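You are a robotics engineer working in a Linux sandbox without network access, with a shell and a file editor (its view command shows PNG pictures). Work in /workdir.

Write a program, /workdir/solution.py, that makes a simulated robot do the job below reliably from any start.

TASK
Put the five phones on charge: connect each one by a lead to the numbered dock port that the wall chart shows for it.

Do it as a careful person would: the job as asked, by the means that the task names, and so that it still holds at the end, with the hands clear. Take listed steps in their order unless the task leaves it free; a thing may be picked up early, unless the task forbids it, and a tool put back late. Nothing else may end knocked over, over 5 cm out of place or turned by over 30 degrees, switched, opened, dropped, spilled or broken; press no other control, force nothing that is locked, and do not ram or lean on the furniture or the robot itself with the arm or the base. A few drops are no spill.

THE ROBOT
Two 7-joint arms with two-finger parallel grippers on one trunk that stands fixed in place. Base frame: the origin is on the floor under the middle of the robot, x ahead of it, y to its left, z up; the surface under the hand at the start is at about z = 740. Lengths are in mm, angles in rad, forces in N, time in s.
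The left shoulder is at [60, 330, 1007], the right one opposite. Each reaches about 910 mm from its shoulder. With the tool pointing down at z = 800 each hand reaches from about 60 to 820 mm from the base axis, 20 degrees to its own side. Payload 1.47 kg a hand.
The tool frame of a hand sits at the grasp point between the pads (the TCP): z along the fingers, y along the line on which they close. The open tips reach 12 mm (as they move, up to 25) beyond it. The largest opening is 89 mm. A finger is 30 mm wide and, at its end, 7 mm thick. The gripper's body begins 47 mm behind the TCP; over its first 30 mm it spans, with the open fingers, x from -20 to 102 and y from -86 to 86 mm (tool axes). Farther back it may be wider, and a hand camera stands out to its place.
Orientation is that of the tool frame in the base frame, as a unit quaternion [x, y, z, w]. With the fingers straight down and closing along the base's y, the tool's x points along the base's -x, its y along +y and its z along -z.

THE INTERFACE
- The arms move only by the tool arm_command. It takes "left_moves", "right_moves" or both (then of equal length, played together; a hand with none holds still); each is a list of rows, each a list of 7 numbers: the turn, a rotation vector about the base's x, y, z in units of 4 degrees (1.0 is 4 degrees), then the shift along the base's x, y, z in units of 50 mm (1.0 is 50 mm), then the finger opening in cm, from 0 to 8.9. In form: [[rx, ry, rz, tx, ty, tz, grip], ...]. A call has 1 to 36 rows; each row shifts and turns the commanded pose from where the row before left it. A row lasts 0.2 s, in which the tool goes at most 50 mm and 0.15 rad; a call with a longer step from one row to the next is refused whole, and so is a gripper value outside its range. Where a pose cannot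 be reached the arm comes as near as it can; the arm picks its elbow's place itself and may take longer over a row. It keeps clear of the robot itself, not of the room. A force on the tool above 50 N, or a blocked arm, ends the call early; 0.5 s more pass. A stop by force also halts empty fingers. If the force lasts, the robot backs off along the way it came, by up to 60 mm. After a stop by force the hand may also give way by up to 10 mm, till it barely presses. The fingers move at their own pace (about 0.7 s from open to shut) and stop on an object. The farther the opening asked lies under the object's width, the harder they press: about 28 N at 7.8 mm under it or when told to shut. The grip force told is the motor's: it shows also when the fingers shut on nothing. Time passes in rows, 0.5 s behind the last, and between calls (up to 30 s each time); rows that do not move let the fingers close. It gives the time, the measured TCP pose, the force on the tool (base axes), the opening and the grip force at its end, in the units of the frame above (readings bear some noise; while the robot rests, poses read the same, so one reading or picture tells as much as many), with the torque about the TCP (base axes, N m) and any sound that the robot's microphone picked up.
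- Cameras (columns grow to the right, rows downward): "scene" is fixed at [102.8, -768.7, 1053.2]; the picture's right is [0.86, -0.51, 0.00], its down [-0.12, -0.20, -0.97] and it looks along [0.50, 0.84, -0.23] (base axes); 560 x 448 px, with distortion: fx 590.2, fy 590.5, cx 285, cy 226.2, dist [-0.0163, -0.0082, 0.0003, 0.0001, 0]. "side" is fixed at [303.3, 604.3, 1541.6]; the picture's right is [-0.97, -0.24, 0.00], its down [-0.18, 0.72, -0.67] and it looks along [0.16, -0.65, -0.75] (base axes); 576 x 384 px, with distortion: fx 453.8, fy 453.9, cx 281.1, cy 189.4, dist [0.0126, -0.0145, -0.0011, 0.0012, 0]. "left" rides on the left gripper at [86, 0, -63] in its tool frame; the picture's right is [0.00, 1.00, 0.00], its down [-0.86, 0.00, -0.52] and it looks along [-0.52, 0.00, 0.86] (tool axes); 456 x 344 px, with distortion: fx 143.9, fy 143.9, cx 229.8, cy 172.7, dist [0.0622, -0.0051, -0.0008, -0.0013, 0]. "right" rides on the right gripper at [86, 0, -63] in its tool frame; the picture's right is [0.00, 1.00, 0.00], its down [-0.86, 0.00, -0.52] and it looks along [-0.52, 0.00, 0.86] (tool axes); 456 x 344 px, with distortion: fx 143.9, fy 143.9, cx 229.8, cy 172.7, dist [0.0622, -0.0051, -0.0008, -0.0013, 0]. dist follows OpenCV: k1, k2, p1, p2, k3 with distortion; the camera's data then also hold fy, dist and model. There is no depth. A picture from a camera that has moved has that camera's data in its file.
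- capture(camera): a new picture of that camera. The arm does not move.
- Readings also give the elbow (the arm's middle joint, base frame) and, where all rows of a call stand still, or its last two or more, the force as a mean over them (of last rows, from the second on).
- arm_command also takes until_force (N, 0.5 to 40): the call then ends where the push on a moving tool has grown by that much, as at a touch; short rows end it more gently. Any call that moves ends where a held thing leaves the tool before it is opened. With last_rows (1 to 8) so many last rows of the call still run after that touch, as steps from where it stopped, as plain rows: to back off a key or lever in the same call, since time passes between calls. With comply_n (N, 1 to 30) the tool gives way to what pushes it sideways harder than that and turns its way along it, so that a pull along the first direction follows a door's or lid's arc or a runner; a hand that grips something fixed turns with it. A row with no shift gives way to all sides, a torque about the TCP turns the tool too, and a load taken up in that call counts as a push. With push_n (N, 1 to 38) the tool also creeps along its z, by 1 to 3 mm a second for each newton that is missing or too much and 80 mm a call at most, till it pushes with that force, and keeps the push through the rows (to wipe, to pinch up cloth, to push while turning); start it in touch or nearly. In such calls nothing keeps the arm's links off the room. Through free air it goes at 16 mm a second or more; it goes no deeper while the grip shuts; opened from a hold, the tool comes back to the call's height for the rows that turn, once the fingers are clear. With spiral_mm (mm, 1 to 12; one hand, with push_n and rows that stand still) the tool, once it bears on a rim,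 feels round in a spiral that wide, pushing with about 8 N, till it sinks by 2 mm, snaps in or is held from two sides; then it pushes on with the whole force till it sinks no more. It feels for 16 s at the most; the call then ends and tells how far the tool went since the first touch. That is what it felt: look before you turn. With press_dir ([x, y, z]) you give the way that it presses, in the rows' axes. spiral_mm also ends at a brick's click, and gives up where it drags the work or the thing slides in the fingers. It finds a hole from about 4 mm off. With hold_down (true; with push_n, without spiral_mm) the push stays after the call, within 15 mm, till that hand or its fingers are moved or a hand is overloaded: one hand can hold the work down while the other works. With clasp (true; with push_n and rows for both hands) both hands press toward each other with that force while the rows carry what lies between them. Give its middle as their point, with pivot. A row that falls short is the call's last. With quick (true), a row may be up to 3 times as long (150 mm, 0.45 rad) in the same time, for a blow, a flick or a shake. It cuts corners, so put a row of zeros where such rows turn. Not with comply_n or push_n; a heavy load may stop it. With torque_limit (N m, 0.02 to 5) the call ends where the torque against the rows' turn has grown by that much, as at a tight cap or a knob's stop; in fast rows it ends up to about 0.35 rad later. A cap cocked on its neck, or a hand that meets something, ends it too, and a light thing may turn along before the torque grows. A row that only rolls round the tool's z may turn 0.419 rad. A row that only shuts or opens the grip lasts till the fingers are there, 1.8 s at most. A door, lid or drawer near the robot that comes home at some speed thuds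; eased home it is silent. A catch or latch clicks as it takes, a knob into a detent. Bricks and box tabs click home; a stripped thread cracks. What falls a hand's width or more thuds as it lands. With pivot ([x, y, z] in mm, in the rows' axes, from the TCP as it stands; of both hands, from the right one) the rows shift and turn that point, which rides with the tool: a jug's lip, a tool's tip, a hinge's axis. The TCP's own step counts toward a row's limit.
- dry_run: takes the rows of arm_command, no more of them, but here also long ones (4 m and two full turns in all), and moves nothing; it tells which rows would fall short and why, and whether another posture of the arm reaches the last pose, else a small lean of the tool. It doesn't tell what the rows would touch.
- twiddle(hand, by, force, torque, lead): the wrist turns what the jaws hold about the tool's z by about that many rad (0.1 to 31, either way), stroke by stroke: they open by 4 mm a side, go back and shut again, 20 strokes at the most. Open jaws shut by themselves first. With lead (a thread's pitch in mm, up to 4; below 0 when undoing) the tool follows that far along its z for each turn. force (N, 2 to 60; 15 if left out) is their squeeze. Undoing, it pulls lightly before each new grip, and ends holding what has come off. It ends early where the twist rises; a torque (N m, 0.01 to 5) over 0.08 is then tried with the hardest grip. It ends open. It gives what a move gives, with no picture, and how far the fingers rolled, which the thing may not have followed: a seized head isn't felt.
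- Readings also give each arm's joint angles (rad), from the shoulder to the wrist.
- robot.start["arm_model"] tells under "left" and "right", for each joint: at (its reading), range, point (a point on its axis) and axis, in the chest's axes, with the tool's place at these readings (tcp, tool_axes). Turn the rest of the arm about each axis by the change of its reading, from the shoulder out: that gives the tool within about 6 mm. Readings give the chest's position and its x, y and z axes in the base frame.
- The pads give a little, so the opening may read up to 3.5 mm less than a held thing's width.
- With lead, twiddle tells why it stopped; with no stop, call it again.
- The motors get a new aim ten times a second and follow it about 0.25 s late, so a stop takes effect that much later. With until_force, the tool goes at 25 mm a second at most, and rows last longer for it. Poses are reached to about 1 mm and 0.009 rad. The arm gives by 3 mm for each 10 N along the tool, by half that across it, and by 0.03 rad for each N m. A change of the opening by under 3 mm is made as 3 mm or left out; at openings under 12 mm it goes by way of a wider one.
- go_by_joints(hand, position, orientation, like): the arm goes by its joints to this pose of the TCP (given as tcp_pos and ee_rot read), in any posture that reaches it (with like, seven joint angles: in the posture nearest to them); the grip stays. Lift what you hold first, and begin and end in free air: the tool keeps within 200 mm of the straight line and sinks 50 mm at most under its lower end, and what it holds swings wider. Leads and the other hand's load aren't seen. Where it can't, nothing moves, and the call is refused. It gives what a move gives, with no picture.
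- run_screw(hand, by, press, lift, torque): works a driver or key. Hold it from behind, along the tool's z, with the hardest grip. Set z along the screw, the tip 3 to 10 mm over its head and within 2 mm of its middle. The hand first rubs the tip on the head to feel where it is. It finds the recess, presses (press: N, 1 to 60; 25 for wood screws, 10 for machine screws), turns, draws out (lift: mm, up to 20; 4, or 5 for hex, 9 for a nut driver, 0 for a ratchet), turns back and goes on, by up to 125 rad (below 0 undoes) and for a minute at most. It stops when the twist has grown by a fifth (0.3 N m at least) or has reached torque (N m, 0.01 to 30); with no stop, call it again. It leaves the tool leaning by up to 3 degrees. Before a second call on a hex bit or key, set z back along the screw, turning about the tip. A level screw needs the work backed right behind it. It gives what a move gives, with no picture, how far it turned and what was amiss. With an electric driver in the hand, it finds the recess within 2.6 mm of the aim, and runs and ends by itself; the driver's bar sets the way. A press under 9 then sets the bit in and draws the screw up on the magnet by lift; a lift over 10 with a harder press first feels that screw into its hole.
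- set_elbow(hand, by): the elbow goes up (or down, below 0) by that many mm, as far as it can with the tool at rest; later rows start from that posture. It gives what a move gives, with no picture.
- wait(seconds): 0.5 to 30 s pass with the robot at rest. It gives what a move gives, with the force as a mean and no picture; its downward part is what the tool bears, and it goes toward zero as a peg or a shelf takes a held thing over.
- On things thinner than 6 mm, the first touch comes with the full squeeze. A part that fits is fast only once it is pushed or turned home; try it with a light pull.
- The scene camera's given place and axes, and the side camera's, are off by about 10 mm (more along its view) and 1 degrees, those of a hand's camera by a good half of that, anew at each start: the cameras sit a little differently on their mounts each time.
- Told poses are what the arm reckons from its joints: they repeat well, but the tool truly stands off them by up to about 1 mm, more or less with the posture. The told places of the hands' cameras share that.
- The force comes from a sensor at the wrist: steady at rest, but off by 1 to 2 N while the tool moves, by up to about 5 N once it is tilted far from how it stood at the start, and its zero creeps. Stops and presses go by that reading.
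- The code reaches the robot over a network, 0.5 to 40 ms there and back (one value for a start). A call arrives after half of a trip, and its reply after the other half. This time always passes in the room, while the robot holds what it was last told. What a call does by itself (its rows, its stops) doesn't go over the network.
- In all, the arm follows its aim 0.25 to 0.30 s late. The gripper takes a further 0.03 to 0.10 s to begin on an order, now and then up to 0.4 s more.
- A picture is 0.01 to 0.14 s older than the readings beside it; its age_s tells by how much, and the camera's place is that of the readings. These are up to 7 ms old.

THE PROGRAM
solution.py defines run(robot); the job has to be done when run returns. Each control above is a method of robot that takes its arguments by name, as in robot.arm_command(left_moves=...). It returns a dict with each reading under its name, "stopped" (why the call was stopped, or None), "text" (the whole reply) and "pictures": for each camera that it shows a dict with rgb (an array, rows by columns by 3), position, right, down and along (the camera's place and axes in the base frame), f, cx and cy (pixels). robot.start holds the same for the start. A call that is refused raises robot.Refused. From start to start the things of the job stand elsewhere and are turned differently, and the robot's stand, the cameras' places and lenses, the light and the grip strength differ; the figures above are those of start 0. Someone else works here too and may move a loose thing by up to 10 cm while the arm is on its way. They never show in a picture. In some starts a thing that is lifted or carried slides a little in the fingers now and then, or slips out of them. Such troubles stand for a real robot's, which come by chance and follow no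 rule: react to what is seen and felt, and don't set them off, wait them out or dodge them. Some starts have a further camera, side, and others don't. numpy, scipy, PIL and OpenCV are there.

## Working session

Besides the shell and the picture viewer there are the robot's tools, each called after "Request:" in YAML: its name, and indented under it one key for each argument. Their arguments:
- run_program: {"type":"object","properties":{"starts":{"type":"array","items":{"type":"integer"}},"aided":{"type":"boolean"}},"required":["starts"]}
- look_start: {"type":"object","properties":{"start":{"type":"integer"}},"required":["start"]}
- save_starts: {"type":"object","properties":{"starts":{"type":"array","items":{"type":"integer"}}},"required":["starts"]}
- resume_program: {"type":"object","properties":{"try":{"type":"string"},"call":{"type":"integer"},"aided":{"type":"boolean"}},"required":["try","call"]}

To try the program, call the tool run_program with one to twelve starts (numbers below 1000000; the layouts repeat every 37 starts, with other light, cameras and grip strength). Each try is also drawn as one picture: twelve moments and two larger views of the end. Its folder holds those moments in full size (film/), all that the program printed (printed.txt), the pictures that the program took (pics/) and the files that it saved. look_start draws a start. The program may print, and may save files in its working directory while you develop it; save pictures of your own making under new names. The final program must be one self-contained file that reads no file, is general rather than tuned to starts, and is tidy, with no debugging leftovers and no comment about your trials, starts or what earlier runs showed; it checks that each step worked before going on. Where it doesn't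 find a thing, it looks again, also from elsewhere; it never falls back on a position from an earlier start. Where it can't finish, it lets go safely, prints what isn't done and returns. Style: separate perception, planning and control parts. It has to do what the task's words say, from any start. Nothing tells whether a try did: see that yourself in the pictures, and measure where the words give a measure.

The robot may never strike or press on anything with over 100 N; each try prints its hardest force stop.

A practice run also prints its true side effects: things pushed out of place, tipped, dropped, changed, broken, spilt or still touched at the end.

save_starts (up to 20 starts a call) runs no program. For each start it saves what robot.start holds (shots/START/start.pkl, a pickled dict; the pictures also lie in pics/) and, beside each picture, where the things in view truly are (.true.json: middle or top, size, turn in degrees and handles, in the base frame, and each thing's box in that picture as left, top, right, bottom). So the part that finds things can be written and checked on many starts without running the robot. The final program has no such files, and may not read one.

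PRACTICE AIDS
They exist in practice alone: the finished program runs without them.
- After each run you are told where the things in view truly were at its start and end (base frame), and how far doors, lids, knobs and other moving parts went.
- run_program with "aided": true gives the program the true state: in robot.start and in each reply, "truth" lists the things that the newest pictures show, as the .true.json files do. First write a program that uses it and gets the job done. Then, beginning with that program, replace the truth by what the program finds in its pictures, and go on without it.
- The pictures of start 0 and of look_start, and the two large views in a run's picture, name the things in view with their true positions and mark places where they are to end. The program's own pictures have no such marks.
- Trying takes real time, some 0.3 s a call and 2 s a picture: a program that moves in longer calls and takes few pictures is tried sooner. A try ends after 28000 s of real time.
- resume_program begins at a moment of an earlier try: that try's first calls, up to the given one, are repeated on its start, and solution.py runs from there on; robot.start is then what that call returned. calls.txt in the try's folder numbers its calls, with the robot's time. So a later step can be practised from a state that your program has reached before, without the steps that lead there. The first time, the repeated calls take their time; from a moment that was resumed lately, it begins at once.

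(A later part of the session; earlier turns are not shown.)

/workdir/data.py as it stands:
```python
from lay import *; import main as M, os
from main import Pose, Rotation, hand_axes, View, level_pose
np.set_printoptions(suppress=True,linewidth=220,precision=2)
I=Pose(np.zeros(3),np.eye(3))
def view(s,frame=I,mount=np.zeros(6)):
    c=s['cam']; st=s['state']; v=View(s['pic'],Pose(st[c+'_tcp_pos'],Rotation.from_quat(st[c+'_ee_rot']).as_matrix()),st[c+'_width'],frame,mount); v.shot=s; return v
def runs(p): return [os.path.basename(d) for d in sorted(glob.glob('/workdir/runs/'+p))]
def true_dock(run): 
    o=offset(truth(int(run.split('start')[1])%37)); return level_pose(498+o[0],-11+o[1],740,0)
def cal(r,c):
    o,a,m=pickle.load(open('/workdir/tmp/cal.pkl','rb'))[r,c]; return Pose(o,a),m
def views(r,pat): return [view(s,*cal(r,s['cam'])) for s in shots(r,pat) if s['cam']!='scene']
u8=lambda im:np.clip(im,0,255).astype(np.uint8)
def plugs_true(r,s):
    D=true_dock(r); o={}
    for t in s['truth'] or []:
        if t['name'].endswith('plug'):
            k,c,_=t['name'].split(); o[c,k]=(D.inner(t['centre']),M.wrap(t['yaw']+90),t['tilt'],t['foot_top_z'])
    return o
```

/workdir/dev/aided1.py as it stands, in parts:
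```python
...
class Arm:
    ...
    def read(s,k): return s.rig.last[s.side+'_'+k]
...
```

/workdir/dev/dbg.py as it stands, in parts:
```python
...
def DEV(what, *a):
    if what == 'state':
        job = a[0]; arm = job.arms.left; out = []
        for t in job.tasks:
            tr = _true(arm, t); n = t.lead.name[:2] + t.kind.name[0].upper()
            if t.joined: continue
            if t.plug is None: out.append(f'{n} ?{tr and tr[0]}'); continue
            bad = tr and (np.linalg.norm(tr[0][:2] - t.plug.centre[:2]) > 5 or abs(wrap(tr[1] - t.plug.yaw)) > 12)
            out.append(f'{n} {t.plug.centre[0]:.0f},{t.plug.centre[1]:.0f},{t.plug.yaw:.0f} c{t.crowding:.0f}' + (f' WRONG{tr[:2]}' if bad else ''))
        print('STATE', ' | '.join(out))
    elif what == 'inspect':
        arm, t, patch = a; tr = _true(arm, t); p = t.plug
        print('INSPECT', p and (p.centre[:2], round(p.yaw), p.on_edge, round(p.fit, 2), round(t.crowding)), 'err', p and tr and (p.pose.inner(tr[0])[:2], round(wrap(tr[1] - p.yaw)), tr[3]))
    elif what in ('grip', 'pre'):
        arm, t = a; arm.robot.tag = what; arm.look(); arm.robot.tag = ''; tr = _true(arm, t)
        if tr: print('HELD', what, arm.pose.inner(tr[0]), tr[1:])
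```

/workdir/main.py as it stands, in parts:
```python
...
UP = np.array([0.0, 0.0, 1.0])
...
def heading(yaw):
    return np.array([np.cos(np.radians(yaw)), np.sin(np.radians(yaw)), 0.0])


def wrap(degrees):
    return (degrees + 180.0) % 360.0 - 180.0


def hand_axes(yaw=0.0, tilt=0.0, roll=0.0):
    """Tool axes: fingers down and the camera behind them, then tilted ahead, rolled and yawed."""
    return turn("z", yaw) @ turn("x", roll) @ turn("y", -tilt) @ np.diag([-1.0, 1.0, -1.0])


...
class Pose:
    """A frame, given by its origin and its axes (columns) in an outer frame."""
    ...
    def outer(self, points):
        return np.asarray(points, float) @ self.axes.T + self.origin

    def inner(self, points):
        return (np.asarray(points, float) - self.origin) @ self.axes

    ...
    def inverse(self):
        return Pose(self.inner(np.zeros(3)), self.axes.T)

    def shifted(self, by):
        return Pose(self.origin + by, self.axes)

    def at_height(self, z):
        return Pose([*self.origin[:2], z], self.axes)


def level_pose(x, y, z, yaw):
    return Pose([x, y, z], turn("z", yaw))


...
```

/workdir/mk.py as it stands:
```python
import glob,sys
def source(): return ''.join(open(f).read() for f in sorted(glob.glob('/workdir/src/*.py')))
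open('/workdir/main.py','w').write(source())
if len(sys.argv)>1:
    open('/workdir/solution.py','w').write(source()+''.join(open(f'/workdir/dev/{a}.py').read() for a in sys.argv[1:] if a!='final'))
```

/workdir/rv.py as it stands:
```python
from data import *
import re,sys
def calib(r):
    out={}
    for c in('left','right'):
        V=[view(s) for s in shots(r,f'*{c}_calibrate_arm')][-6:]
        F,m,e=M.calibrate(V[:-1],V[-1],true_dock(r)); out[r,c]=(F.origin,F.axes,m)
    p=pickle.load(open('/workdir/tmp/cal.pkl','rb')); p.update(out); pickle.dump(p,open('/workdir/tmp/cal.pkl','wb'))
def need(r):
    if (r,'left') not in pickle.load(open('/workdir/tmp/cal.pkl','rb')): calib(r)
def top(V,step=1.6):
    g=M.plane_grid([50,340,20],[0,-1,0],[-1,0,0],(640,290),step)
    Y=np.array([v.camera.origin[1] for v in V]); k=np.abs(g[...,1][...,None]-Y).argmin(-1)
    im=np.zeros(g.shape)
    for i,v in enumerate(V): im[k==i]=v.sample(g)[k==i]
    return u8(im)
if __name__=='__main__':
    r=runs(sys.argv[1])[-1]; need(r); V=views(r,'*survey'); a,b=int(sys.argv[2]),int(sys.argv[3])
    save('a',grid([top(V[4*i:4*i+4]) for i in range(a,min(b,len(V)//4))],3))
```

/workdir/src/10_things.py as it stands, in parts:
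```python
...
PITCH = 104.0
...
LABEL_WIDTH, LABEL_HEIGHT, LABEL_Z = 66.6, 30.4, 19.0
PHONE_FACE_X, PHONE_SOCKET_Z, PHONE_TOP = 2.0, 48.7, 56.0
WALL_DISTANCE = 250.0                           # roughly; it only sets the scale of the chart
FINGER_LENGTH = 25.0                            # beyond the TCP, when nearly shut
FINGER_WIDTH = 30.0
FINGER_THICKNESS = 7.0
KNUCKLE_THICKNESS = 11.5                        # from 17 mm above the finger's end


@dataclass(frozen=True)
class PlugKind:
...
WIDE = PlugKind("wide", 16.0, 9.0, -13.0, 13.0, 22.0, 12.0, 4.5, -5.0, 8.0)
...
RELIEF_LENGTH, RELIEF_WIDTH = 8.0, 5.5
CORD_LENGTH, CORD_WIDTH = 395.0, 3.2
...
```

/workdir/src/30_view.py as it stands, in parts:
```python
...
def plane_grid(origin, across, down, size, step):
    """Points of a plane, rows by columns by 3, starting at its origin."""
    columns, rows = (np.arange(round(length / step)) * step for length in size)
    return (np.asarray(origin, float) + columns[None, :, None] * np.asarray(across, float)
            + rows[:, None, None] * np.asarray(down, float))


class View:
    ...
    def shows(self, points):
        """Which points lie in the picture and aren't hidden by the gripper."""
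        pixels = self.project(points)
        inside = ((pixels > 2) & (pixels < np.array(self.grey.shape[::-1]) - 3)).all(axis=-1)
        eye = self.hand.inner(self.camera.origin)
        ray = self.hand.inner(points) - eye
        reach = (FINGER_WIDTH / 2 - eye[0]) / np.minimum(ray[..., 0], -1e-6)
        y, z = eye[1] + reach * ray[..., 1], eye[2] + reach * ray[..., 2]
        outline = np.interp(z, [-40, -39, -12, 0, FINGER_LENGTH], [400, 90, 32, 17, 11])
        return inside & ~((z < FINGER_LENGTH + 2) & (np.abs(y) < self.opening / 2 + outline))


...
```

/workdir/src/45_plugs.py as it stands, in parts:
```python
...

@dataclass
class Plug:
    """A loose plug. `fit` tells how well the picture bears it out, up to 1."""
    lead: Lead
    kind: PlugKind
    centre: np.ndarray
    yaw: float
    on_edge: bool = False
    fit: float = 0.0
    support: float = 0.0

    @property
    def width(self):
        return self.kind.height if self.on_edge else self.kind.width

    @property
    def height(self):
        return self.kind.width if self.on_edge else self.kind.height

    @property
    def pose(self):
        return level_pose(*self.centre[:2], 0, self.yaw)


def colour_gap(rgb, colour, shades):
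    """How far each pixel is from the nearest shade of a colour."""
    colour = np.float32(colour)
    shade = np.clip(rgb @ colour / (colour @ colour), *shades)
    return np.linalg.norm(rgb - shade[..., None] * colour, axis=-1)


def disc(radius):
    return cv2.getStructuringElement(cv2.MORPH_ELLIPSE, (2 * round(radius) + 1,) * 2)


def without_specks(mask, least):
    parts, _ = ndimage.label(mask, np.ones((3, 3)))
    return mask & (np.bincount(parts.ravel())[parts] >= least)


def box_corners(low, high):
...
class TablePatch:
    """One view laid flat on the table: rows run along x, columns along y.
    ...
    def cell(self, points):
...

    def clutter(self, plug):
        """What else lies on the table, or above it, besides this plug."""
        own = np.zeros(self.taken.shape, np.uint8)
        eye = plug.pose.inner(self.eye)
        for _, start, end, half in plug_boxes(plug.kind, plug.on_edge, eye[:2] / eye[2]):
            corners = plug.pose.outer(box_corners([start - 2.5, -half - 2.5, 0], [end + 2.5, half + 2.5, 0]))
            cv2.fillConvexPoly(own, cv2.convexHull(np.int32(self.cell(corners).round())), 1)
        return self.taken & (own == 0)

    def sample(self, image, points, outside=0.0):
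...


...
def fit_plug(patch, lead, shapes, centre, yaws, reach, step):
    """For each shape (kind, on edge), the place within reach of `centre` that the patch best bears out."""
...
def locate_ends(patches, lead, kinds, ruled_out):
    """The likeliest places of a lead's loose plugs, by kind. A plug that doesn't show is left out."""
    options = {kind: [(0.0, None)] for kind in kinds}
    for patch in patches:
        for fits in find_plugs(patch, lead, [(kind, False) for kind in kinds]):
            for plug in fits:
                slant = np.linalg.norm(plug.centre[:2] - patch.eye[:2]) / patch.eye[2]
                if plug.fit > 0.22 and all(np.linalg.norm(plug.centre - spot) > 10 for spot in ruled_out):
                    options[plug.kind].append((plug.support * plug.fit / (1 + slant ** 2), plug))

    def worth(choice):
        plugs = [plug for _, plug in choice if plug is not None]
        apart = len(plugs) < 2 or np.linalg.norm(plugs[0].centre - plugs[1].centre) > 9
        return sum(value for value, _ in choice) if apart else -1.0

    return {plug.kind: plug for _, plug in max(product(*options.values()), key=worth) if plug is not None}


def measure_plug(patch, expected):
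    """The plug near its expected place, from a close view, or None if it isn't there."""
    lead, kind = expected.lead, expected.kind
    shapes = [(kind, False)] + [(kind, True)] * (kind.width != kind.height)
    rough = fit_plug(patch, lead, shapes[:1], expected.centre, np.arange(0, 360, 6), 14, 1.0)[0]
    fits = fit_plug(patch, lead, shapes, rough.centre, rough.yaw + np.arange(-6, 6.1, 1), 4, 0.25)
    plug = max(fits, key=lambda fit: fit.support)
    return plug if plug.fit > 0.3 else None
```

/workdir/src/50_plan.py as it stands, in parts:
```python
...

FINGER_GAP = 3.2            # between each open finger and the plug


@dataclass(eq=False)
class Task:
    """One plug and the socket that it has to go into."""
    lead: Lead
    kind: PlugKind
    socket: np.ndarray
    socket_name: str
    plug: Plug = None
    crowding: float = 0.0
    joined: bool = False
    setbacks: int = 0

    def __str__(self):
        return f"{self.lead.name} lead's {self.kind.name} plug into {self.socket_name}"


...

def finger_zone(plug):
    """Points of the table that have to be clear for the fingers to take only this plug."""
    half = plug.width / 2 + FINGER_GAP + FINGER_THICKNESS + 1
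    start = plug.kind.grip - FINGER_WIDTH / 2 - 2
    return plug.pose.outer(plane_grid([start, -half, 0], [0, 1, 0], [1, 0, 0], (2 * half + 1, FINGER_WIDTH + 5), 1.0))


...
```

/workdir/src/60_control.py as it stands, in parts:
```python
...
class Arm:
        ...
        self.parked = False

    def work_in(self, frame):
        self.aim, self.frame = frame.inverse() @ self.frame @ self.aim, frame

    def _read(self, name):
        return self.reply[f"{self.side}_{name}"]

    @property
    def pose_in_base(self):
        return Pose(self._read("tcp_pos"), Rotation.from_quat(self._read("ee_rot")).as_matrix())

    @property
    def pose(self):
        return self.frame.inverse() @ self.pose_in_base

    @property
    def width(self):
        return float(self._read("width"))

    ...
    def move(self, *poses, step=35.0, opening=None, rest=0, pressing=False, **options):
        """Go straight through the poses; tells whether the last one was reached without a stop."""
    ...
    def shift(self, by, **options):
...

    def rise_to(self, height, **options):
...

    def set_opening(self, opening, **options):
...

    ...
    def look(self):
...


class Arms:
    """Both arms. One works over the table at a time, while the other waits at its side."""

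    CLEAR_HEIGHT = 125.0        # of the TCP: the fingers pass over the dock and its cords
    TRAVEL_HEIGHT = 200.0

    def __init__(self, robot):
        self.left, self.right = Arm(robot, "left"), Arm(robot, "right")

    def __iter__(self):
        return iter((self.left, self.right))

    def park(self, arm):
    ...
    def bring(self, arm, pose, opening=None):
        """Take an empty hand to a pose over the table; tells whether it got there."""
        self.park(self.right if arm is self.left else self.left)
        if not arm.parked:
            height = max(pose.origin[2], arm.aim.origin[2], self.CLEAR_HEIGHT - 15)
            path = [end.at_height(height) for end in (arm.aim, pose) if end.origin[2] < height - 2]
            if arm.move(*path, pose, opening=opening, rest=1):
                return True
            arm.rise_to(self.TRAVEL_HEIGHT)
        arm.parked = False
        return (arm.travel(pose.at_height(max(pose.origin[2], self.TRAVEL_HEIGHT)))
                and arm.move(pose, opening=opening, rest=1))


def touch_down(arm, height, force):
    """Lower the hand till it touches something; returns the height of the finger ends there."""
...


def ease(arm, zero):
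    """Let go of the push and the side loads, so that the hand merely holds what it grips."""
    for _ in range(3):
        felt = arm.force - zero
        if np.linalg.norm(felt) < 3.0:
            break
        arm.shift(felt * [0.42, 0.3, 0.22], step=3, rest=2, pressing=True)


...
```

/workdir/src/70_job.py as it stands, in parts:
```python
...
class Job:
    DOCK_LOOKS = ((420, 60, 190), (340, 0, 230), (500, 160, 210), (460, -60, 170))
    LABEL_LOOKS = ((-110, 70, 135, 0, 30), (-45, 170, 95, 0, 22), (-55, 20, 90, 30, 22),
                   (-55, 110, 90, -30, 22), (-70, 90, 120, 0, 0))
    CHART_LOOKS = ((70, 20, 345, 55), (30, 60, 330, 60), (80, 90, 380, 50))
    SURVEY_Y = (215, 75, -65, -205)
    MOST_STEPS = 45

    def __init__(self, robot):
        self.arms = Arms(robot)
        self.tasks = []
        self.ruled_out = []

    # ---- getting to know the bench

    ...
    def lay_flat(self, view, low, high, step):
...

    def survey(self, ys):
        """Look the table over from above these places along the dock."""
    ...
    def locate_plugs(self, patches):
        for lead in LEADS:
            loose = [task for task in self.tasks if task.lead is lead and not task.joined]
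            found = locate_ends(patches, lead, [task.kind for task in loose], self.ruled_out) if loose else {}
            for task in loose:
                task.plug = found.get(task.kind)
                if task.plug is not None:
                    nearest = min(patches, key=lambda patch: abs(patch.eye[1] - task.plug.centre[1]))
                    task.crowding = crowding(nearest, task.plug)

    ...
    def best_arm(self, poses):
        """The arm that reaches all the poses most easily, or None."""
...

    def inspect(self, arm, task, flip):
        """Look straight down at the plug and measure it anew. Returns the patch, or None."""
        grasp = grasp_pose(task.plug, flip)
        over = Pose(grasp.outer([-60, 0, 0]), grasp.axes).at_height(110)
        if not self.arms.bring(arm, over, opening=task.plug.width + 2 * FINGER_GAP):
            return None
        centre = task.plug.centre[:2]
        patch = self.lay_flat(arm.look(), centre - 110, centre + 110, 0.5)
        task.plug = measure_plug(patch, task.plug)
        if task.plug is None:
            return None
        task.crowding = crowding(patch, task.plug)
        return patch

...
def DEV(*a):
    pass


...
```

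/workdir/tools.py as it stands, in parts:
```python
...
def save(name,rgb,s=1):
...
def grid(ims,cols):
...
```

View /workdir/tmp/a.png

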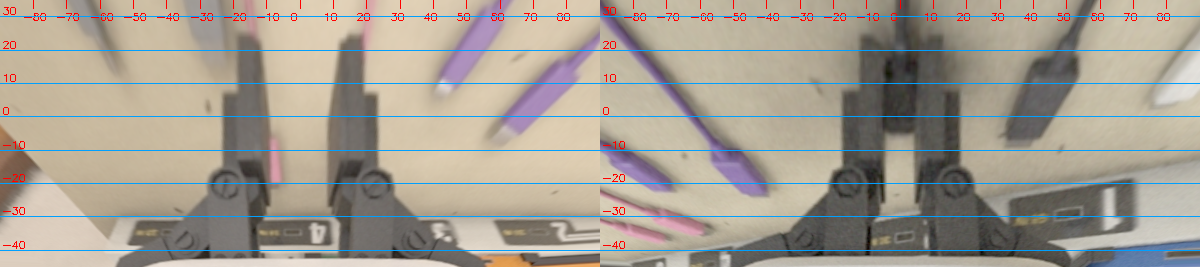

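```bash
cd /workdir; python - <<'E'
p='/workdir/src/10_things.py'; s=open(p).read()
s=s.replace('''KNUCKLE_THICKNESS = 11.5                        # from 17 mm above the finger's end
''','''KNUCKLE_THICKNESS = 11.5
FINGER_PROFILE = ((0, 16.9, 17, 40, 45, 55, 62, 67),      # height above the finger's end, and
                  (7, 7, 11.5, 11.5, 16, 23, 30, 45))     # how far out it reaches from its pad
''')
s=s.replace("PHONE_FACE_X, PHONE_SOCKET_Z, PHONE_TOP = 2.0, 48.7, 56.0","PHONE_FACE_X, PHONE_SOCKET_Z = 2.0, 48.7")
open(p,'w').write(s)
p='/workdir/src/30_view.py'; s=open(p).read()
s=s.replace('''        outline = np.interp(z, [-40, -39, -12, 0, FINGER_LENGTH], [400, 90, 32, 17, 11])
''','''        outline = np.interp(FINGER_LENGTH - z + 2, *FINGER_PROFILE, right=400) + 4
''')
open(p,'w').write(s)

p='/workdir/src/45_plugs.py'; s=open(p).read()
a=s.index('def measure_plug')
s=s[:a]+'''def measure_plug(patch, rough):
    """A plug that is roughly known, measured in a close view; it may turn out to lie on its edge."""
    kind = rough.kind
    shapes = [(kind, False)] + [(kind, True)] * (kind.width != kind.height)
    fits = fit_plug(patch, rough.lead, shapes, rough.centre, rough.yaw + np.arange(-5, 5.1, 1), 4, 0.25)
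    return max(fits, key=lambda fit: fit.support)


def trace_cord(patch, plug, length=130.0, step=4.0):
    """Points along the cord from the plug's relief on, for as far as it can be followed."""
    paths = plug.pose.outer([[[plug.kind.rear - RELIEF_LENGTH, 0, 0]]])
    yaws, scores = np.array([plug.yaw + 180.0]), np.zeros(1)
    bends = np.arange(-16.0, 16.1, 4.0)
    for _ in range(round(length / step)):
        yaws = (yaws[:, None] + bends).ravel()
        paths = np.repeat(paths, len(bends), axis=0)
        ends = paths[:, -1:] + step * np.c_[np.cos(np.radians(yaws)), np.sin(np.radians(yaws)), 0 * yaws][:, None]
        scores = (scores[:, None] - (bends / 16) ** 2).ravel() + patch.sample(patch.evidence[plug.lead], ends)[:, 0]
        best = np.argsort(-scores)[:150]
        paths, yaws, scores = np.concatenate([paths, ends], axis=1)[best], yaws[best], scores[best]
    seen = np.cumsum(patch.sample(patch.evidence[plug.lead], paths[:1])[0] + 0.1)
    return paths[0, :int(seen.argmax()) + 1]
'''
s=s.replace('''    def clutter(self, plug):
        """What else lies on the table, or above it, besides this plug."""
        own = np.zeros(self.taken.shape, np.uint8)
''','''    def clutter(self, plug, cord=()):
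        """What else lies on the table, or above it, besides this plug and this stretch of cord."""
        own = np.zeros(self.taken.shape, np.uint8)
        if len(cord):
            cv2.polylines(own, [np.int32(self.cell(cord).round())], False, 1, round(7.5 / self.step))
''')
open(p,'w').write(s)

p='/workdir/src/50_plan.py'; s=open(p).read()
a=s.index('def finger_zone')
s=s[:a]+'''@dataclass
class Hold:
    """A place to shut the fingers: on a plug, or on its cord."""
    pose: Pose          # on the table under the TCP, with x towards the plug's tip
    width: float
    on_plug: bool = True

    @property
    def opening(self):
        return max(self.width + 2 * FINGER_GAP, 13.0)

    def hand(self, flip=0.0):
        """The hand there, with the finger ends on the table. A flip of 180 has it facing back."""
        return self.pose @ Pose(FINGER_LENGTH * UP, hand_axes(flip))

    def footprint(self):
        """Points of the table that have to be clear for the fingers to take nothing else."""
        half = np.array([FINGER_WIDTH / 2 + 2, self.opening / 2 + FINGER_THICKNESS + 1])
        return self.pose.outer(plane_grid([*-half, 0], [0, 1, 0], [1, 0, 0], 2 * half[::-1] + 1, 1.0))


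def plug_hold(plug):
    return Hold(plug.pose @ level_pose(plug.kind.grip, 0, 0, 0), plug.width)


def cord_holds(cord):
    """Holds along a traced cord, from the plug outwards."""
    holds = []
    for middle in range(4, len(cord) - 3):
        chord = cord[middle - 3] - cord[middle + 3]
        place = cord[middle - 3:middle + 4].mean(axis=0)
        holds.append(Hold(level_pose(*place[:2], 0, np.degrees(np.arctan2(chord[1], chord[0]))), CORD_WIDTH, False))
    return holds


def crowding(patch, clutter, hold):
    """How much of other things lies in the fingers' way (mm^2)."""
    return float(patch.sample(clutter, hold.footprint()).sum())


def hits_fixture(hold, tasks):
    """Whether the fingers, on their way down, would meet the dock or a plug in its socket."""
    y = np.arange(-280.0, 320.0, 4.0)
    solid = [np.c_[0 * y, y, 0 * y + PHONE_SOCKET_Z + 7]]
    for task in tasks:
        if task.joined:
            x = np.arange(-48.0, 0.0, 3.0)
            half = np.where(x > -28, task.kind.width, RELIEF_WIDTH) / 2
            solid += [task.socket + np.c_[x, side * half, 0 * x + task.kind.height / 2] for side in (1, -1)]
    along, across, height = np.abs(hold.pose.inner(np.concatenate(solid))).T
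    outline = hold.opening / 2 + np.interp(height, *FINGER_PROFILE)
    return bool(((along < FINGER_WIDTH / 2 + 2) & (across < outline + 1)).any())


def choose_hold(patch, task, tasks):
    """The plug's own hold if it is free, else the freest one on its cord; and its crowding."""
    cord = trace_cord(patch, task.plug)
    clutter = patch.clutter(task.plug, cord)
    holds = [hold for hold in [plug_hold(task.plug)] + cord_holds(cord) if not hits_fixture(hold, tasks)]

    def cost(hold):
        return (max(crowding(patch, clutter, hold), CROWDED / 2) + CROWDED * (not hold.on_plug)
                + np.linalg.norm(hold.pose.origin - task.plug.centre) / 5)

    hold = min(holds, key=cost, default=None)
    return hold, hold and crowding(patch, clutter, hold)


def mouth_pose(task, grip_height):
    """The hand with the plug's tip just at its socket; it took the plug at a TCP height."""
    kind = task.kind
    return Pose(task.socket + [kind.grip - kind.tip, 0, grip_height - kind.height / 2], hand_axes())


def partner(task, tasks):
    return next(other for other in tasks if other.lead is task.lead and other is not task)


def waiting_place(task, tasks):
    """Where a loose plug is out of harm's way.

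    Cords run straight back from their sockets, so each socket has a lane on the table. A phone's
    plug waits in its own lane, and the wide plug in the lane beside that.
    """
    y = partner(task, tasks).socket[1] + PITCH / 2 if task.kind is WIDE else task.socket[1]
    return replace(task.plug, centre=np.array([WAITING_X, y, 0.0]), yaw=0.0, on_edge=False)


def free_place(patch, task, wish):
    """The place nearest to the wished one where the fingers will find the plug free."""
    clutter = patch.clutter(task.plug, trace_cord(patch, task.plug))
    room = cv2.distanceTransform(np.uint8(~clutter), cv2.DIST_L2, 5) * patch.step

    def cost(place):
        clear = patch.sample(room, plug_hold(place).footprint()[::3, ::3], outside=8.0)
        return np.linalg.norm(place.centre - wish.centre) / 10 + 25 * np.interp(clear, [0, 8], [1, 0]).mean()

    return min((replace(wish, centre=wish.centre + [dx, dy, 0])
                for dx, dy in product(range(-80, 11, 10), range(-64, 65, 4))), key=cost)


def covering(task, y, tasks):
    """How badly the task's cord will cover other loose plugs from the lane at y: 1 for each."""
    x = np.arange(-20.0, -201.0, -10.0)
    lane = np.c_[x, y + np.interp(-x, [40, 110, 200], [0.0, 0.2, 0.6]) * (task.plug.centre[1] - y)]
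    gaps = [np.linalg.norm(lane - other.plug.centre[:2], axis=1).min()
            for other in tasks if other is not task and other.plug is not None]
    return float(np.interp(gaps, [15, 35], [1, 0]).sum())


def next_step(tasks):
    """The next task, and the place to lay its plug at first (None if it is to go into its socket).

    The phones' plugs go in first, each once the wide plug has made way. Then the wide plugs
    follow, each once the lane of its port is clear.
    """
    steps = []
    for task in tasks:
        if task.plug is None:
            continue
        cost = 1.2 * (task.crowding > CROWDED) + 0.8 * task.setbacks - task.plug.centre[1] / 2000
        early = task.kind is WIDE and any(other.kind is not WIDE and other.plug is not None for other in tasks)
        steps.append((cost + 2 * covering(task, task.socket[1], tasks) + 4.0 * early, task, None))
        place = waiting_place(task, tasks)
        offset = np.abs(task.plug.centre - place.centre)
        if early and not task.waited and (offset[0] > 22 or offset[1] > 14 or abs(task.plug.yaw) > 25):
            steps.append((cost + 2 * covering(task, place.centre[1], tasks) - 0.1, task, place))
    return min(steps, key=lambda step: step[0])[1:] if steps else (None, None)
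'''
s=s.replace('''FINGER_GAP = 3.2            # between each open finger and the plug
''','''FINGER_GAP = 3.2            # between each open finger and the plug
CROWDED = 15.0              # mm^2 of other things in the fingers' way
WAITING_X = -68.0
''')
s=s.replace("    joined: bool = False\n","    waited: bool = False\n    joined: bool = False\n")
open(p,'w').write(s)

p='/workdir/src/60_control.py'; s=open(p).read()
a=s.index('def ease')
s=s[:a]+'''def ease(arm, axes):
    """Let go of the push and the side loads, so that the hand merely holds what it grips."""
    arm.move(Pose(arm.pose.origin, axes), step=4, rest=2, pressing=True)


def push_home(arm, mouth, kind):
    """Push the held plug in from `mouth`, the pose at which its tip meets the socket.

    The hand gives way to side loads. Tells whether the plug went home; if not, it is drawn back.
    """
    start = mouth.shifted([-3, 0, 0])
    arm.move(start, step=5, rest=2)
    zero, felt = arm.force, np.zeros(3)
    for stroke in (5,) + (3,) * 11:
        arm.shift([stroke, 0.35 * felt[1], 0.22 * felt[2]], step=1.5, rest=2, pressing=True)
        felt, depth = arm.force - zero, arm.pose.origin[0] - mouth.origin[0]
        if arm.heard("snap"):
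            ease(arm, mouth.axes)
            return True
        if -felt[0] > 36 or (-felt[0] > 14 and depth < 1.0) or arm.width < kind.width - 4:
            break
    ease(arm, mouth.axes)
    arm.move(Pose([start.origin[0], *arm.aim.origin[1:]], start.axes), step=2, until_force=5)
    return False
'''
s=s.replace('''    @property
    def heard_snap(self):
        return "snap" in str(self.reply.get("heard", ""))
''','''    def heard(self, sound):
        return sound in str(self.reply.get("heard", ""))
''')
open(p,'w').write(s)

p='/workdir/src/70_job.py'; s=open(p).read()
s=s.replace("task.crowding = crowding(nearest, task.plug)","task.crowding = crowding(nearest, nearest.clutter(task.plug), plug_hold(task.plug))")
a=s.index('    def inspect'); b=s.index('def DEV')
s=s[:a]+'''    def inspect(self, task):
        """Look straight down at the plug and measure it anew. Returns the patch, or None."""
        for _ in range(3):
            expected, other = task.plug, partner(task, self.tasks)
            yaw = float(np.clip(wrap(2 * expected.yaw) / 2, -40, 40))
            over = Pose(expected.centre + 60 * heading(yaw) + 110 * UP, hand_axes(yaw))
            arm = self.best_arm([over, mouth_pose(task, FINGER_LENGTH)]) or self.best_arm([over])
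            if arm is None or not self.arms.bring(arm, over, opening=plug_hold(expected).opening):
                return None
            patch = self.lay_flat(arm.look(), expected.centre[:2] - 130, expected.centre[:2] + 130, 0.5)
            found = locate_ends([patch], task.lead, [end.kind for end in (task, other) if not end.joined],
                                self.ruled_out)
            if task.kind not in found:
                return None
            task.plug = measure_plug(patch, found[task.kind])
            if other.kind in found and found[other.kind].fit > 0.45:
                other.plug = found[other.kind]
            if np.linalg.norm(task.plug.centre - expected.centre) < 30:
                return patch if task.plug.fit > 0.3 else None
        return None

    def grip(self, arm, hold, flip):
        """Shut the fingers at the hold. Returns how far above the table they came to rest."""
        self.arms.bring(arm, hold.hand(flip).at_height(95), opening=hold.opening)
        rest = touch_down(arm, FINGER_LENGTH, 3.0)
        if rest < 8.0:
            arm.shift(0.7 * UP)
            arm.set_opening(0)
        return rest

    def release(self, arm):
        arm.set_opening(max(arm.width + 2 * FINGER_GAP, 13.0) if arm.opening == 0 else arm.opening)
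        arm.move(arm.aim.shifted([-1, 0, 0]), arm.aim.shifted([-1, 0, 0]).at_height(110), step=15)

    def lay_down(self, arm, hand, lift):
        """Bring what the hand holds low over the table to a new pose, and let go of it there."""
        height = max(arm.aim.origin[2], FINGER_LENGTH + lift)
        arm.move(arm.aim.at_height(height), hand.at_height(height), step=6, until_force=7)
        touch_down(arm, FINGER_LENGTH, 2.5)
        self.release(arm)

    def insert(self, arm, task):
        """Carry the held plug to its socket and push it home. Tells whether it went in."""
        mouth = mouth_pose(task, arm.pose.origin[2])
        near = mouth.shifted([-14, 0, 0])
        lifted = arm.aim.at_height(88)
        if not arm.move(lifted, mouth.shifted([-30, 0, 0]).at_height(88), near, step=12, rest=1):
            return False
        DEV("pre", arm, task)
        for dy, dz in ((0, 0), (1.4, 0), (-1.4, 0), (0, 1.4), (0, -1.4), (2.8, 0), (-2.8, 0)):
            if arm.width < task.kind.width - 4:
                return False
            if push_home(arm, mouth.shifted([0, dy, dz]), task.kind):
                print("SEATED", task, (dy, dz), arm.pose.origin - mouth.origin)
                return True
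        arm.move(near, step=5)
        return False

    def connect(self, arm, task, hold):
        """Take the plug and put it into its socket. Tells whether all went as planned."""
        rest = self.grip(arm, hold, 0.0)
        print("GRIP", task, "rest", round(rest, 1), "width", arm.width, "crowding", round(task.crowding))
        DEV("grip", arm, task)
        if rest < 2.2 and abs(arm.width - task.kind.width) < 1.8:
            task.joined = self.insert(arm, task)
        if task.joined or arm.opening > 0 or arm.width < 2:
            self.release(arm)
        else:
            self.lay_down(arm, plug_hold(waiting_place(task, self.tasks)).hand(), 5)
        if task.joined:
            task.plug, self.ruled_out = None, []
        return task.joined

    def relay(self, task, hold, place):
        """Move the plug to another place on the table. Tells whether all went as planned."""
        goal = replace(hold, pose=place.pose @ task.plug.pose.inverse() @ hold.pose)
        for flip in (0.0, 180.0):
            arm = self.best_arm([hold.hand(flip), goal.hand(flip)])
            if arm is not None:
                rest = self.grip(arm, hold, flip)
                print("RELAY", task, task.plug.centre, "to", place.centre, "by", hold.on_plug, hold.pose.origin,
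                      "rest", round(rest, 1), "width", arm.width, "crowding", round(task.crowding))
                if arm.opening > 0 or arm.width < 1:
                    self.release(arm)
                    return False
                self.lay_down(arm, goal.hand(flip), 12 if task.crowding < CROWDED else 4)
                task.plug, task.crowding, task.waited = place, 0.0, True
                return True
        return False

    def take_step(self, task, place):
        """Connect the plug, or lay it at a place. Tells whether all went as planned."""
        expected = task.plug
        patch = self.inspect(task)
        DEV("inspect", self.arms.left, task, patch)
        if patch is None:
            self.ruled_out.append(expected.centre)
            return False
        hold, task.crowding = choose_hold(patch, task, self.tasks)
        if hold is None:
            return False
        if place is None and hold.on_plug and task.crowding < CROWDED and not task.plug.on_edge:
            arm = self.best_arm([hold.hand(), mouth_pose(task, FINGER_LENGTH)])
            if arm is not None:
                return self.connect(arm, task, hold)
        task.setbacks += place is None
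        return self.relay(task, hold, free_place(patch, task, place or waiting_place(task, self.tasks)))

    def connect_all(self):
        for _ in range(self.MOST_STEPS):
            DEV("state", self)
            task, place = next_step(self.tasks)
            if task is None:
                return
            print("TASK", task, place and place.centre)
            if not self.take_step(task, place):
                task.setbacks += 1
                self.locate_plugs(self.survey(self.SURVEY_Y))
            DEV("after", self)


'''+s[b:]
s=s.replace("MOST_STEPS = 45","MOST_STEPS = 22")
open(p,'w').write(s)

p='/workdir/dev/dbg.py'; s=open(p).read()
s=s.replace("""    elif what == 'inspect':""","""    elif what == 'after':
        job = a[0]; arm = job.arms.left if job.arms.right.parked else job.arms.right; arm.robot.tag = what; arm.look(); arm.robot.tag = ''
    elif what == 'inspect':""")
s=s.replace("p and (p.centre[:2], round(p.yaw), p.on_edge, round(p.fit, 2), round(t.crowding)), 'err', p and tr and (p.pose.inner(tr[0])[:2], round(wrap(tr[1] - p.yaw)), tr[3]))","patch is not None, p.centre[:2], round(p.yaw), 'EDGE' * p.on_edge, round(p.fit, 2), 'err', *((p.pose.inner(tr[0])[:2], round(wrap(tr[1] - p.yaw)), tr[3]) if tr else ()))")
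open(p,'w').write(s)
E
python mk.py dbg wrap; python - <<'E'
from rv import *
import time
r='012_start0'; L={l.name:l for l in M.LEADS}; ims=[]
for v in views(r,'*inspect')[:12]:
    c=v.hand.outer([60,0,0]); T=plugs_true(r,v.shot); k=min(T,key=lambda k:np.linalg.norm(T[k][0][:2]-c[:2])); lead=L[k[0]]
    t=time.time(); P=M.TablePatch(v,c[:2]-130,c[:2]+130,.5); kind=M.WIDE if k[1]=='wide' else lead.phone_plug
    f=M.locate_ends([P],lead,[M.WIDE,lead.phone_plug],()); p=M.measure_plug(P,f[kind]); task=M.Task(lead,kind,np.zeros(3),'',p)
    h,cr=M.choose_hold(P,task,[task]); cord=M.trace_cord(P,p); fp=M.free_place(P,task,M.replace(p,yaw=0.,centre=p.centre+[0,40,0])); 
    print(k,p.centre,T[k][0],h.on_plug,round(cr),len(cord),round(time.time()-t,2))
    im=u8(P.colour*128); im[~P.known]//=2; im[P.clutter(p,cord)]=(im[P.clutter(p,cord)]*.6+[100,0,0])
    cv2.polylines(im,[np.int32(P.cell(cord))],False,(0,255,0),1)
    for hh,col in((h,(0,255,255)),(M.plug_hold(fp),(255,255,0))):
        g=hh.footprint(); cv2.polylines(im,[np.int32(P.cell(np.array([g[0,0],g[0,-1],g[-1,-1],g[-1,0]])))],True,col,1)
    ims.append(cv2.resize(im[::-1,::-1],None,fx=.6,fy=.6,interpolation=cv2.INTER_AREA)[60:])
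save('a',grid(ims,4))
E
```

```text
('black', 'slim') [-91.63 131.47   0.  ] [-91. 131.   4.] True 0 33 0.35
('white', 'slim') [-72.89 226.37   0.  ] [-72. 226.   4.] True 0 33 0.34
('white', 'wide') [-73.63 283.45   0.  ] [-72. 284.   4.] True 0 33 0.4
('grey', 'round') [-112.98 -196.22    0.  ] [-113. -196.    4.] True 0 33 0.33
('purple', 'slim') [-98.52 -14.83   0.  ] [-99. -15.   4.] True 0 33 0.33
('pink', 'slim') [ -47.37 -119.4     0.  ] [ -48. -119.    4.] True 0 33 0.33
('grey', 'wide') [-113.42 -139.65    0.  ] [-113. -140.    4.] True 0 33 0.3Traceback (most recent call last):
  File "<stdin>", line 7, in <module>
KeyError: PlugKind(name='wide', width=16.0, height=9.0, rear=-13.0, front=13.0, tip=22.0, tip_width=12.0, tip_height=4.5, grip=-5.0, travel=8.0)
```

View /workdir/tmp/a.png

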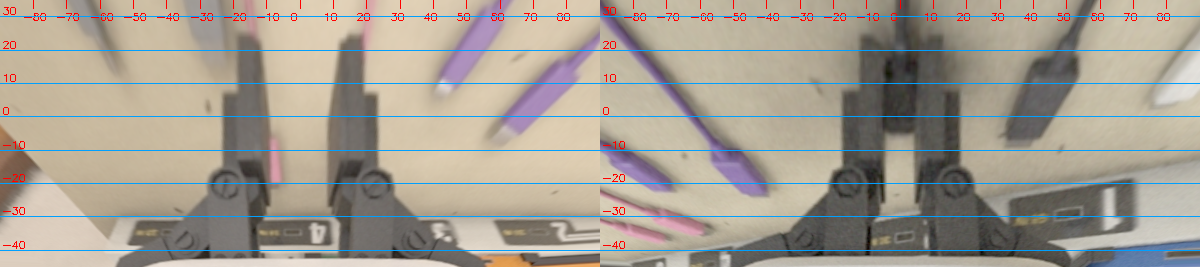

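```bash
cd /workdir; sed -i 's/(plug.support \* plug.fit \/ (1 + slant \*\* 2), plug)/(plug.support \/ (1 + slant ** 2), plug)/' src/45_plugs.py; python mk.py dbg wrap; cat > t_hold.py <<'E'
from rv import *
import time
r=runs(sys.argv[1])[-1]; need(r); L={l.name:l for l in M.LEADS}; ims=[]
for v in views(r,'*inspect')[int(sys.argv[2]):int(sys.argv[3])]:
    c=v.hand.outer([60,0,0]); T=plugs_true(r,v.shot); k=min(T,key=lambda k:np.linalg.norm(T[k][0][:2]-c[:2])); lead=L[k[0]]
    t=time.time(); P=M.TablePatch(v,c[:2]-130,c[:2]+130,.5); kind=M.WIDE if k[1]=='wide' else lead.phone_plug
    f=M.locate_ends([P],lead,[M.WIDE,lead.phone_plug],())
    im=u8(P.colour*128); im[~P.known]//=2
    if kind in f:
        p=M.measure_plug(P,f[kind]); task=M.Task(lead,kind,np.zeros(3),'',p)
        h,cr=M.choose_hold(P,task,[task]); cord=M.trace_cord(P,p); fp=M.free_place(P,task,M.replace(p,yaw=0.,centre=p.centre+[0,40,0])); 
        print(k,p.centre,T[k][0],round(p.fit,2),h.on_plug,round(cr),len(cord),round(time.time()-t,2))
        im[P.clutter(p,cord)]=(im[P.clutter(p,cord)]*.6+[100,0,0])
        cv2.polylines(im,[np.int32(P.cell(cord))],False,(0,255,0),1)
        for hh,col in((h,(0,255,255)),(M.plug_hold(fp),(255,255,0))):
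            g=hh.footprint(); cv2.polylines(im,[np.int32(P.cell(np.array([g[0,0],g[0,-1],g[-1,-1],g[-1,0]])))],True,col,1)
    ims.append(cv2.resize(im[::-1,::-1],None,fx=.6,fy=.6,interpolation=cv2.INTER_AREA)[60:])
save('a',grid(ims,4))
E
python t_hold.py 012_start0 2 10
```

```text
('white', 'wide') [-73.63 283.45   0.  ] [-72. 284.   4.] 0.96 True 0 33 0.39
('grey', 'round') [-112.98 -196.22    0.  ] [-113. -196.    4.] 0.57 True 0 33 0.33
('purple', 'slim') [-98.52 -14.83   0.  ] [-99. -15.   4.] 0.8 True 0 33 0.34
('pink', 'slim') [ -47.37 -119.4     0.  ] [ -48. -119.    4.] 0.88 True 0 33 0.31
('grey', 'wide') [-113.42 -139.65    0.  ] [-113. -140.    4.] 0.77 True 0 33 0.3
('black', 'wide') [-40.78 190.7    0.  ] [-40. 190.   4.] 0.8 True 0 33 0.35
('pink', 'wide') [-45.75 -61.78   0.  ] [-46. -62.   4.] 0.91 False 7 33 0.32
('purple', 'wide') [-53.36  38.48   0.  ] [-53.  38.   4.] 0.83 True 113 16 0.32
```

View /workdir/tmp/a.png

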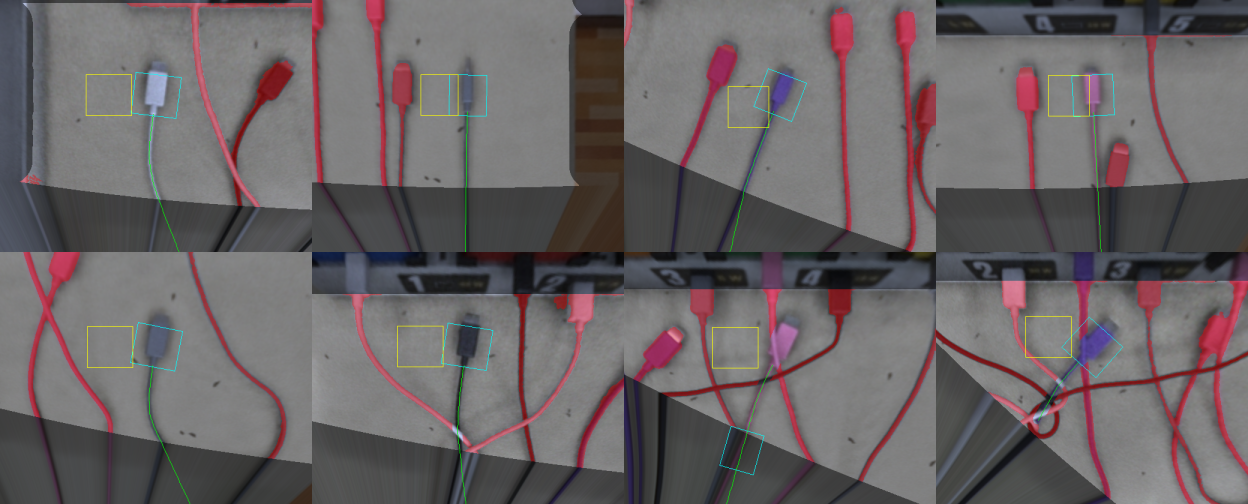

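```bash
cd /workdir; python - <<'E'
p='/workdir/src/45_plugs.py'; s=open(p).read()
s=s.replace("paths[:1])[0] + 0.1)","paths[:1])[0] - 0.05)")
open(p,'w').write(s)
p='/workdir/src/50_plan.py'; s=open(p).read()
s=s.replace("    clutter = patch.clutter(task.plug, cord)\n    holds","    clutter = patch.clutter(task.plug, cord) | ~patch.known\n    holds")
s=s.replace("patch.sample(clutter, hold.footprint()).sum()","patch.sample(clutter, hold.footprint(), outside=1.0).sum()")
open(p,'w').write(s)
p='/workdir/src/70_job.py'; s=open(p).read()
s=s.replace("over = Pose(expected.centre + 60 * heading(yaw) + 110 * UP, hand_axes(yaw))","over = Pose(expected.centre + 45 * heading(yaw) + 105 * UP, hand_axes(yaw, -12))")
s=s.replace("        self.arms.bring(arm, hold.hand(flip).at_height(95), opening=hold.opening)","        self.arms.bring(arm, hold.hand(flip).at_height(100), opening=hold.opening)")
s=s.replace("arm.aim.shifted([-1, 0, 0]).at_height(110)","arm.aim.shifted([-1, 0, 0]).at_height(105)")
open(p,'w').write(s)
p='/workdir/src/60_control.py'; s=open(p).read()
s=s.replace('''    CLEAR_HEIGHT = 125.0        # of the TCP: the fingers pass over the dock and its cords
''','''    CLEAR_HEIGHT = 100.0        # of the TCP: the fingers pass over the dock and its cords
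''')
s=s.replace('''            height = max(pose.origin[2], arm.aim.origin[2], self.CLEAR_HEIGHT - 15)
            path = [end.at_height(height) for end in (arm.aim, pose) if end.origin[2] < height - 2]
            if arm.move(*path, pose, opening=opening, rest=1):
''','''            arm.rise_to(self.CLEAR_HEIGHT)
            if arm.move(pose, opening=opening, rest=1):
''')
open(p,'w').write(s)
E
python mk.py dbg wrap
```

```text
(no output)
```

Request:
run_program:
  starts: [0,3,11,18]
  aided: true

```text
start 0: the program ran to its end; ended at 589 s after 410 calls; force stops 0; side effects: none; picture: runs/013_start0/film.png
truly, at the start (base frame, mm): white charging lead middle [311.0, 241.0, 743.0]; wide white plug middle [423.0, 270.0, 744.0], turned -85.0 degrees; slim white plug middle [426.0, 218.0, 744.0], turned -97.0 degrees; black charging lead middle [311.0, 187.0, 743.0]; wide black plug middle [427.0, 170.0, 744.0], turned -106.0 degrees; slim black plug middle [407.0, 120.0, 744.0], turned -110.0 degrees; purple charging lead middle [302.0, 41.0, 742.0]; wide purple plug middle [419.0, 25.0, 744.0], turned -111.0 degrees; slim purple plug middle [399.0, -26.0, 744.0], turned -111.0 degrees; pink charging lead middle [334.0, -109.0, 742.0]; wide pink plug middle [447.0, -76.0, 744.0], turned -87.0 degrees; slim pink plug middle [450.0, -130.0, 744.0], turned -87.0 degrees; grey charging lead middle [267.0, -177.0, 742.0]; wide grey plug middle [383.0, -153.0, 744.0], turned -91.0 degrees; round grey plug middle [385.0, -207.0, 744.0], turned -91.0 degrees; yellow cased phone middle [560.0, -167.0, 789.0], turned -90.0 degrees
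truly, at the end (base frame, mm): white charging lead middle [419.0, 126.0, 761.0]; wide white plug middle [484.0, 93.0, 760.0], turned -90.0 degrees; slim white plug middle [487.0, 248.0, 789.0], turned -88.0 degrees; black charging lead middle [423.0, 25.0, 763.0]; wide black plug middle [484.0, -115.0, 760.0], turned -91.0 degrees; slim black plug middle [488.0, 145.0, 789.0], turned -89.0 degrees; purple charging lead middle [355.0, 46.0, 749.0]; wide purple plug middle [418.0, 130.0, 744.0], turned -74.0 degrees; slim purple plug middle [488.0, 41.0, 788.0], turned -90.0 degrees; pink charging lead middle [392.0, -121.0, 757.0]; wide pink plug middle [484.0, -218.0, 760.0], turned -91.0 degrees; slim pink plug middle [487.0, -62.0, 788.0], turned -91.0 degrees; grey charging lead middle [385.0, -111.0, 753.0]; wide grey plug middle [484.0, -11.0, 760.0], turned -89.0 degrees; round grey plug middle [492.0, -167.0, 789.0], turned -90.0 degrees; swab tube middle [262.0, 483.0, 780.0], turned -90.0 degrees

start 3: the program ran to its end; ended at 565 s after 392 calls; force stops 0; side effects: none; picture: runs/013_start3/film.png
truly, at the start (base frame, mm): white charging lead middle [298.0, 220.0, 743.0]; wide white plug middle [378.0, 293.0, 744.0], turned -66.0 degrees; slim white plug middle [421.0, 251.0, 744.0], turned -69.0 degrees; black charging lead middle [287.0, 164.0, 743.0]; wide black plug middle [403.0, 143.0, 744.0], turned -109.0 degrees; slim black plug middle [382.0, 95.0, 744.0], turned -116.0 degrees; purple charging lead middle [334.0, -29.0, 742.0]; wide purple plug middle [440.0, 23.0, 744.0], turned -77.0 degrees; slim purple plug middle [451.0, -30.0, 744.0], turned -77.0 degrees; pink charging lead middle [330.0, -132.0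, 742.0]; wide pink plug middle [434.0, -76.0, 744.0], turned -75.0 degrees; slim pink plug middle [448.0, -128.0, 744.0], turned -75.0 degrees; grey charging lead middle [321.0, -250.0, 742.0]; wide grey plug middle [420.0, -187.0, 744.0], turned -71.0 degrees; round grey plug middle [442.0, -237.0, 744.0], turned -71.0 degrees; yellow cased phone middle [560.0, -167.0, 789.0], turned -90.0 degrees
truly, at the end (base frame, mm): white charging lead middle [437.0, 121.0, 755.0]; wide white plug middle [483.0, 93.0, 760.0], turned -90.0 degrees; slim white plug middle [487.0, 248.0, 788.0], turned -83.0 degrees; black charging lead middle [425.0, 24.0, 763.0]; wide black plug middle [484.0, -114.0, 760.0], turned -92.0 degrees; slim black plug middle [488.0, 145.0, 788.0], turned -88.0 degrees; purple charging lead middle [379.0, 110.0, 755.0]; wide purple plug middle [484.0, 197.0, 760.0], turned -90.0 degrees; slim purple plug middle [488.0, 41.0, 789.0], turned -90.0 degrees; pink charging lead middle [393.0, -121.0, 757.0]; wide pink plug middle [484.0, -218.0, 760.0], turned -91.0 degrees; slim pink plug middle [488.0, -63.0, 789.0], turned -90.0 degrees; grey charging lead middle [384.0, -111.0, 753.0]; wide grey plug middle [484.0, -11.0, 760.0], turned -89.0 degrees; round grey plug middle [490.0, -167.0, 789.0], turned -90.0 degrees; swab tube middle [262.0, 483.0, 780.0], turned -90.0 degrees

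start 11: the program ran to its end; ended at 583 s after 404 calls; force stops 0; side effects: none; picture: runs/013_start11/film.png
truly, at the start (base frame, mm): white charging lead middle [265.0, 270.0, 742.0]; wide white plug middle [385.0, 271.0, 744.0], turned -108.0 degrees; slim white plug middle [368.0, 220.0, 744.0], turned -108.0 degrees; black charging lead middle [317.0, 95.0, 742.0]; wide black plug middle [426.0, 138.0, 744.0], turned -82.0 degrees; slim black plug middle [435.0, 85.0, 744.0], turned -82.0 degrees; purple charging lead middle [322.0, 20.0, 742.0]; wide purple plug middle [439.0, 31.0, 744.0], turned -98.0 degrees; slim purple plug middle [431.0, -23.0, 744.0], turned -98.0 degrees; pink charging lead middle [333.0, -140.0, 742.0]; wide pink plug middle [430.0, -74.0, 744.0], turned -69.0 degrees; slim pink plug middle [450.0, -124.0, 744.0], turned -69.0 degrees; grey charging lead middle [319.0, -271.0, 742.0]; wide grey plug middle [425.0, -219.0, 744.0], turned -77.0 degrees; round grey plug middle [441.0, -271.0, 744.0], turned -77.0 degrees; blue cased phone middle [582.0, 249.0, 789.0], turned -90.0 degrees
truly, at the end (base frame, mm): white charging lead middle [393.0, 173.0, 760.0]; wide white plug middle [484.0, 93.0, 760.0], turned -90.0 degrees; slim white plug middle [487.0, 249.0, 789.0], turned -89.0 degrees; black charging lead middle [414.0, 16.0, 762.0]; wide black plug middle [484.0, -115.0, 760.0], turned -90.0 degrees; slim black plug middle [487.0, 144.0, 788.0], turned -87.0 degrees; purple charging lead middle [354.0, 30.0, 754.0]; wide purple plug middle [420.0, 103.0, 744.0], turned -78.0 degrees; slim purple plug middle [488.0, 41.0, 789.0], turned -90.0 degrees; pink charging lead middle [393.0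, -118.0, 755.0]; wide pink plug middle [484.0, -218.0, 759.0], turned -92.0 degrees; slim pink plug middle [488.0, -63.0, 789.0], turned -90.0 degrees; grey charging lead middle [370.0, -129.0, 746.0]; wide grey plug middle [484.0, -11.0, 760.0], turned -89.0 degrees; round grey plug middle [444.0, -272.0, 744.0], turned -120.0 degrees; dust brush middle [262.0, 430.0, 784.0], turned -90.0 degrees

start 18: the program ran to its end; ended at 495 s after 349 calls; force stops 0; side effects: none; picture: runs/013_start18/film.png
truly, at the start (base frame, mm): white charging lead middle [307.0, 263.0, 742.0]; wide white plug middle [427.0, 262.0, 744.0], turned -112.0 degrees; slim white plug middle [408.0, 211.0, 744.0], turned -112.0 degrees; black charging lead middle [308.0, 97.0, 742.0]; wide black plug middle [422.0, 126.0, 744.0], turned -89.0 degrees; slim black plug middle [423.0, 72.0, 744.0], turned -89.0 degrees; purple charging lead middle [321.0, -4.0, 742.0]; wide purple plug middle [435.0, 26.0, 744.0], turned -89.0 degrees; slim purple plug middle [436.0, -28.0, 744.0], turned -89.0 degrees; pink charging lead middle [294.0, -145.0, 742.0]; wide pink plug middle [399.0, -90.0, 744.0], turned -76.0 degrees; slim pink plug middle [412.0, -142.0, 744.0], turned -76.0 degrees; grey charging lead middle [301.0, -233.0, 742.0]; wide grey plug middle [412.0, -192.0, 744.0], turned -83.0 degrees; round grey plug middle [422.0, -245.0, 744.0], turned -83.0 degrees; blue cased phone middle [582.0, 249.0, 789.0], turned -90.0 degrees
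truly, at the end (base frame, mm): white charging lead middle [393.0, 178.0, 761.0]; wide white plug middle [484.0, 93.0, 760.0], turned -90.0 degrees; slim white plug middle [488.0, 249.0, 789.0], turned -90.0 degrees; black charging lead middle [314.0, 130.0, 742.0]; wide black plug middle [429.0, 196.0, 744.0], turned -78.0 degrees; slim black plug middle [423.0, 72.0, 744.0], turned -90.0 degrees; purple charging lead middle [363.0, 111.0, 746.0]; wide purple plug middle [484.0, 197.0, 760.0], turned -90.0 degrees; slim purple plug middle [438.0, -25.0, 744.0], turned -128.0 degrees; pink charging lead middle [393.0, -119.0, 758.0]; wide pink plug middle [484.0, -219.0, 760.0], turned -91.0 degrees; slim pink plug middle [488.0, -63.0, 789.0], turned -90.0 degrees; grey charging lead middle [384.0, -111.0, 753.0]; wide grey plug middle [484.0, -11.0, 760.0], turned -90.0 degrees; round grey plug middle [491.0, -167.0, 789.0], turned -90.0 degrees; swab tube middle [262.0, 483.0, 780.0], turned -90.0 degrees
```

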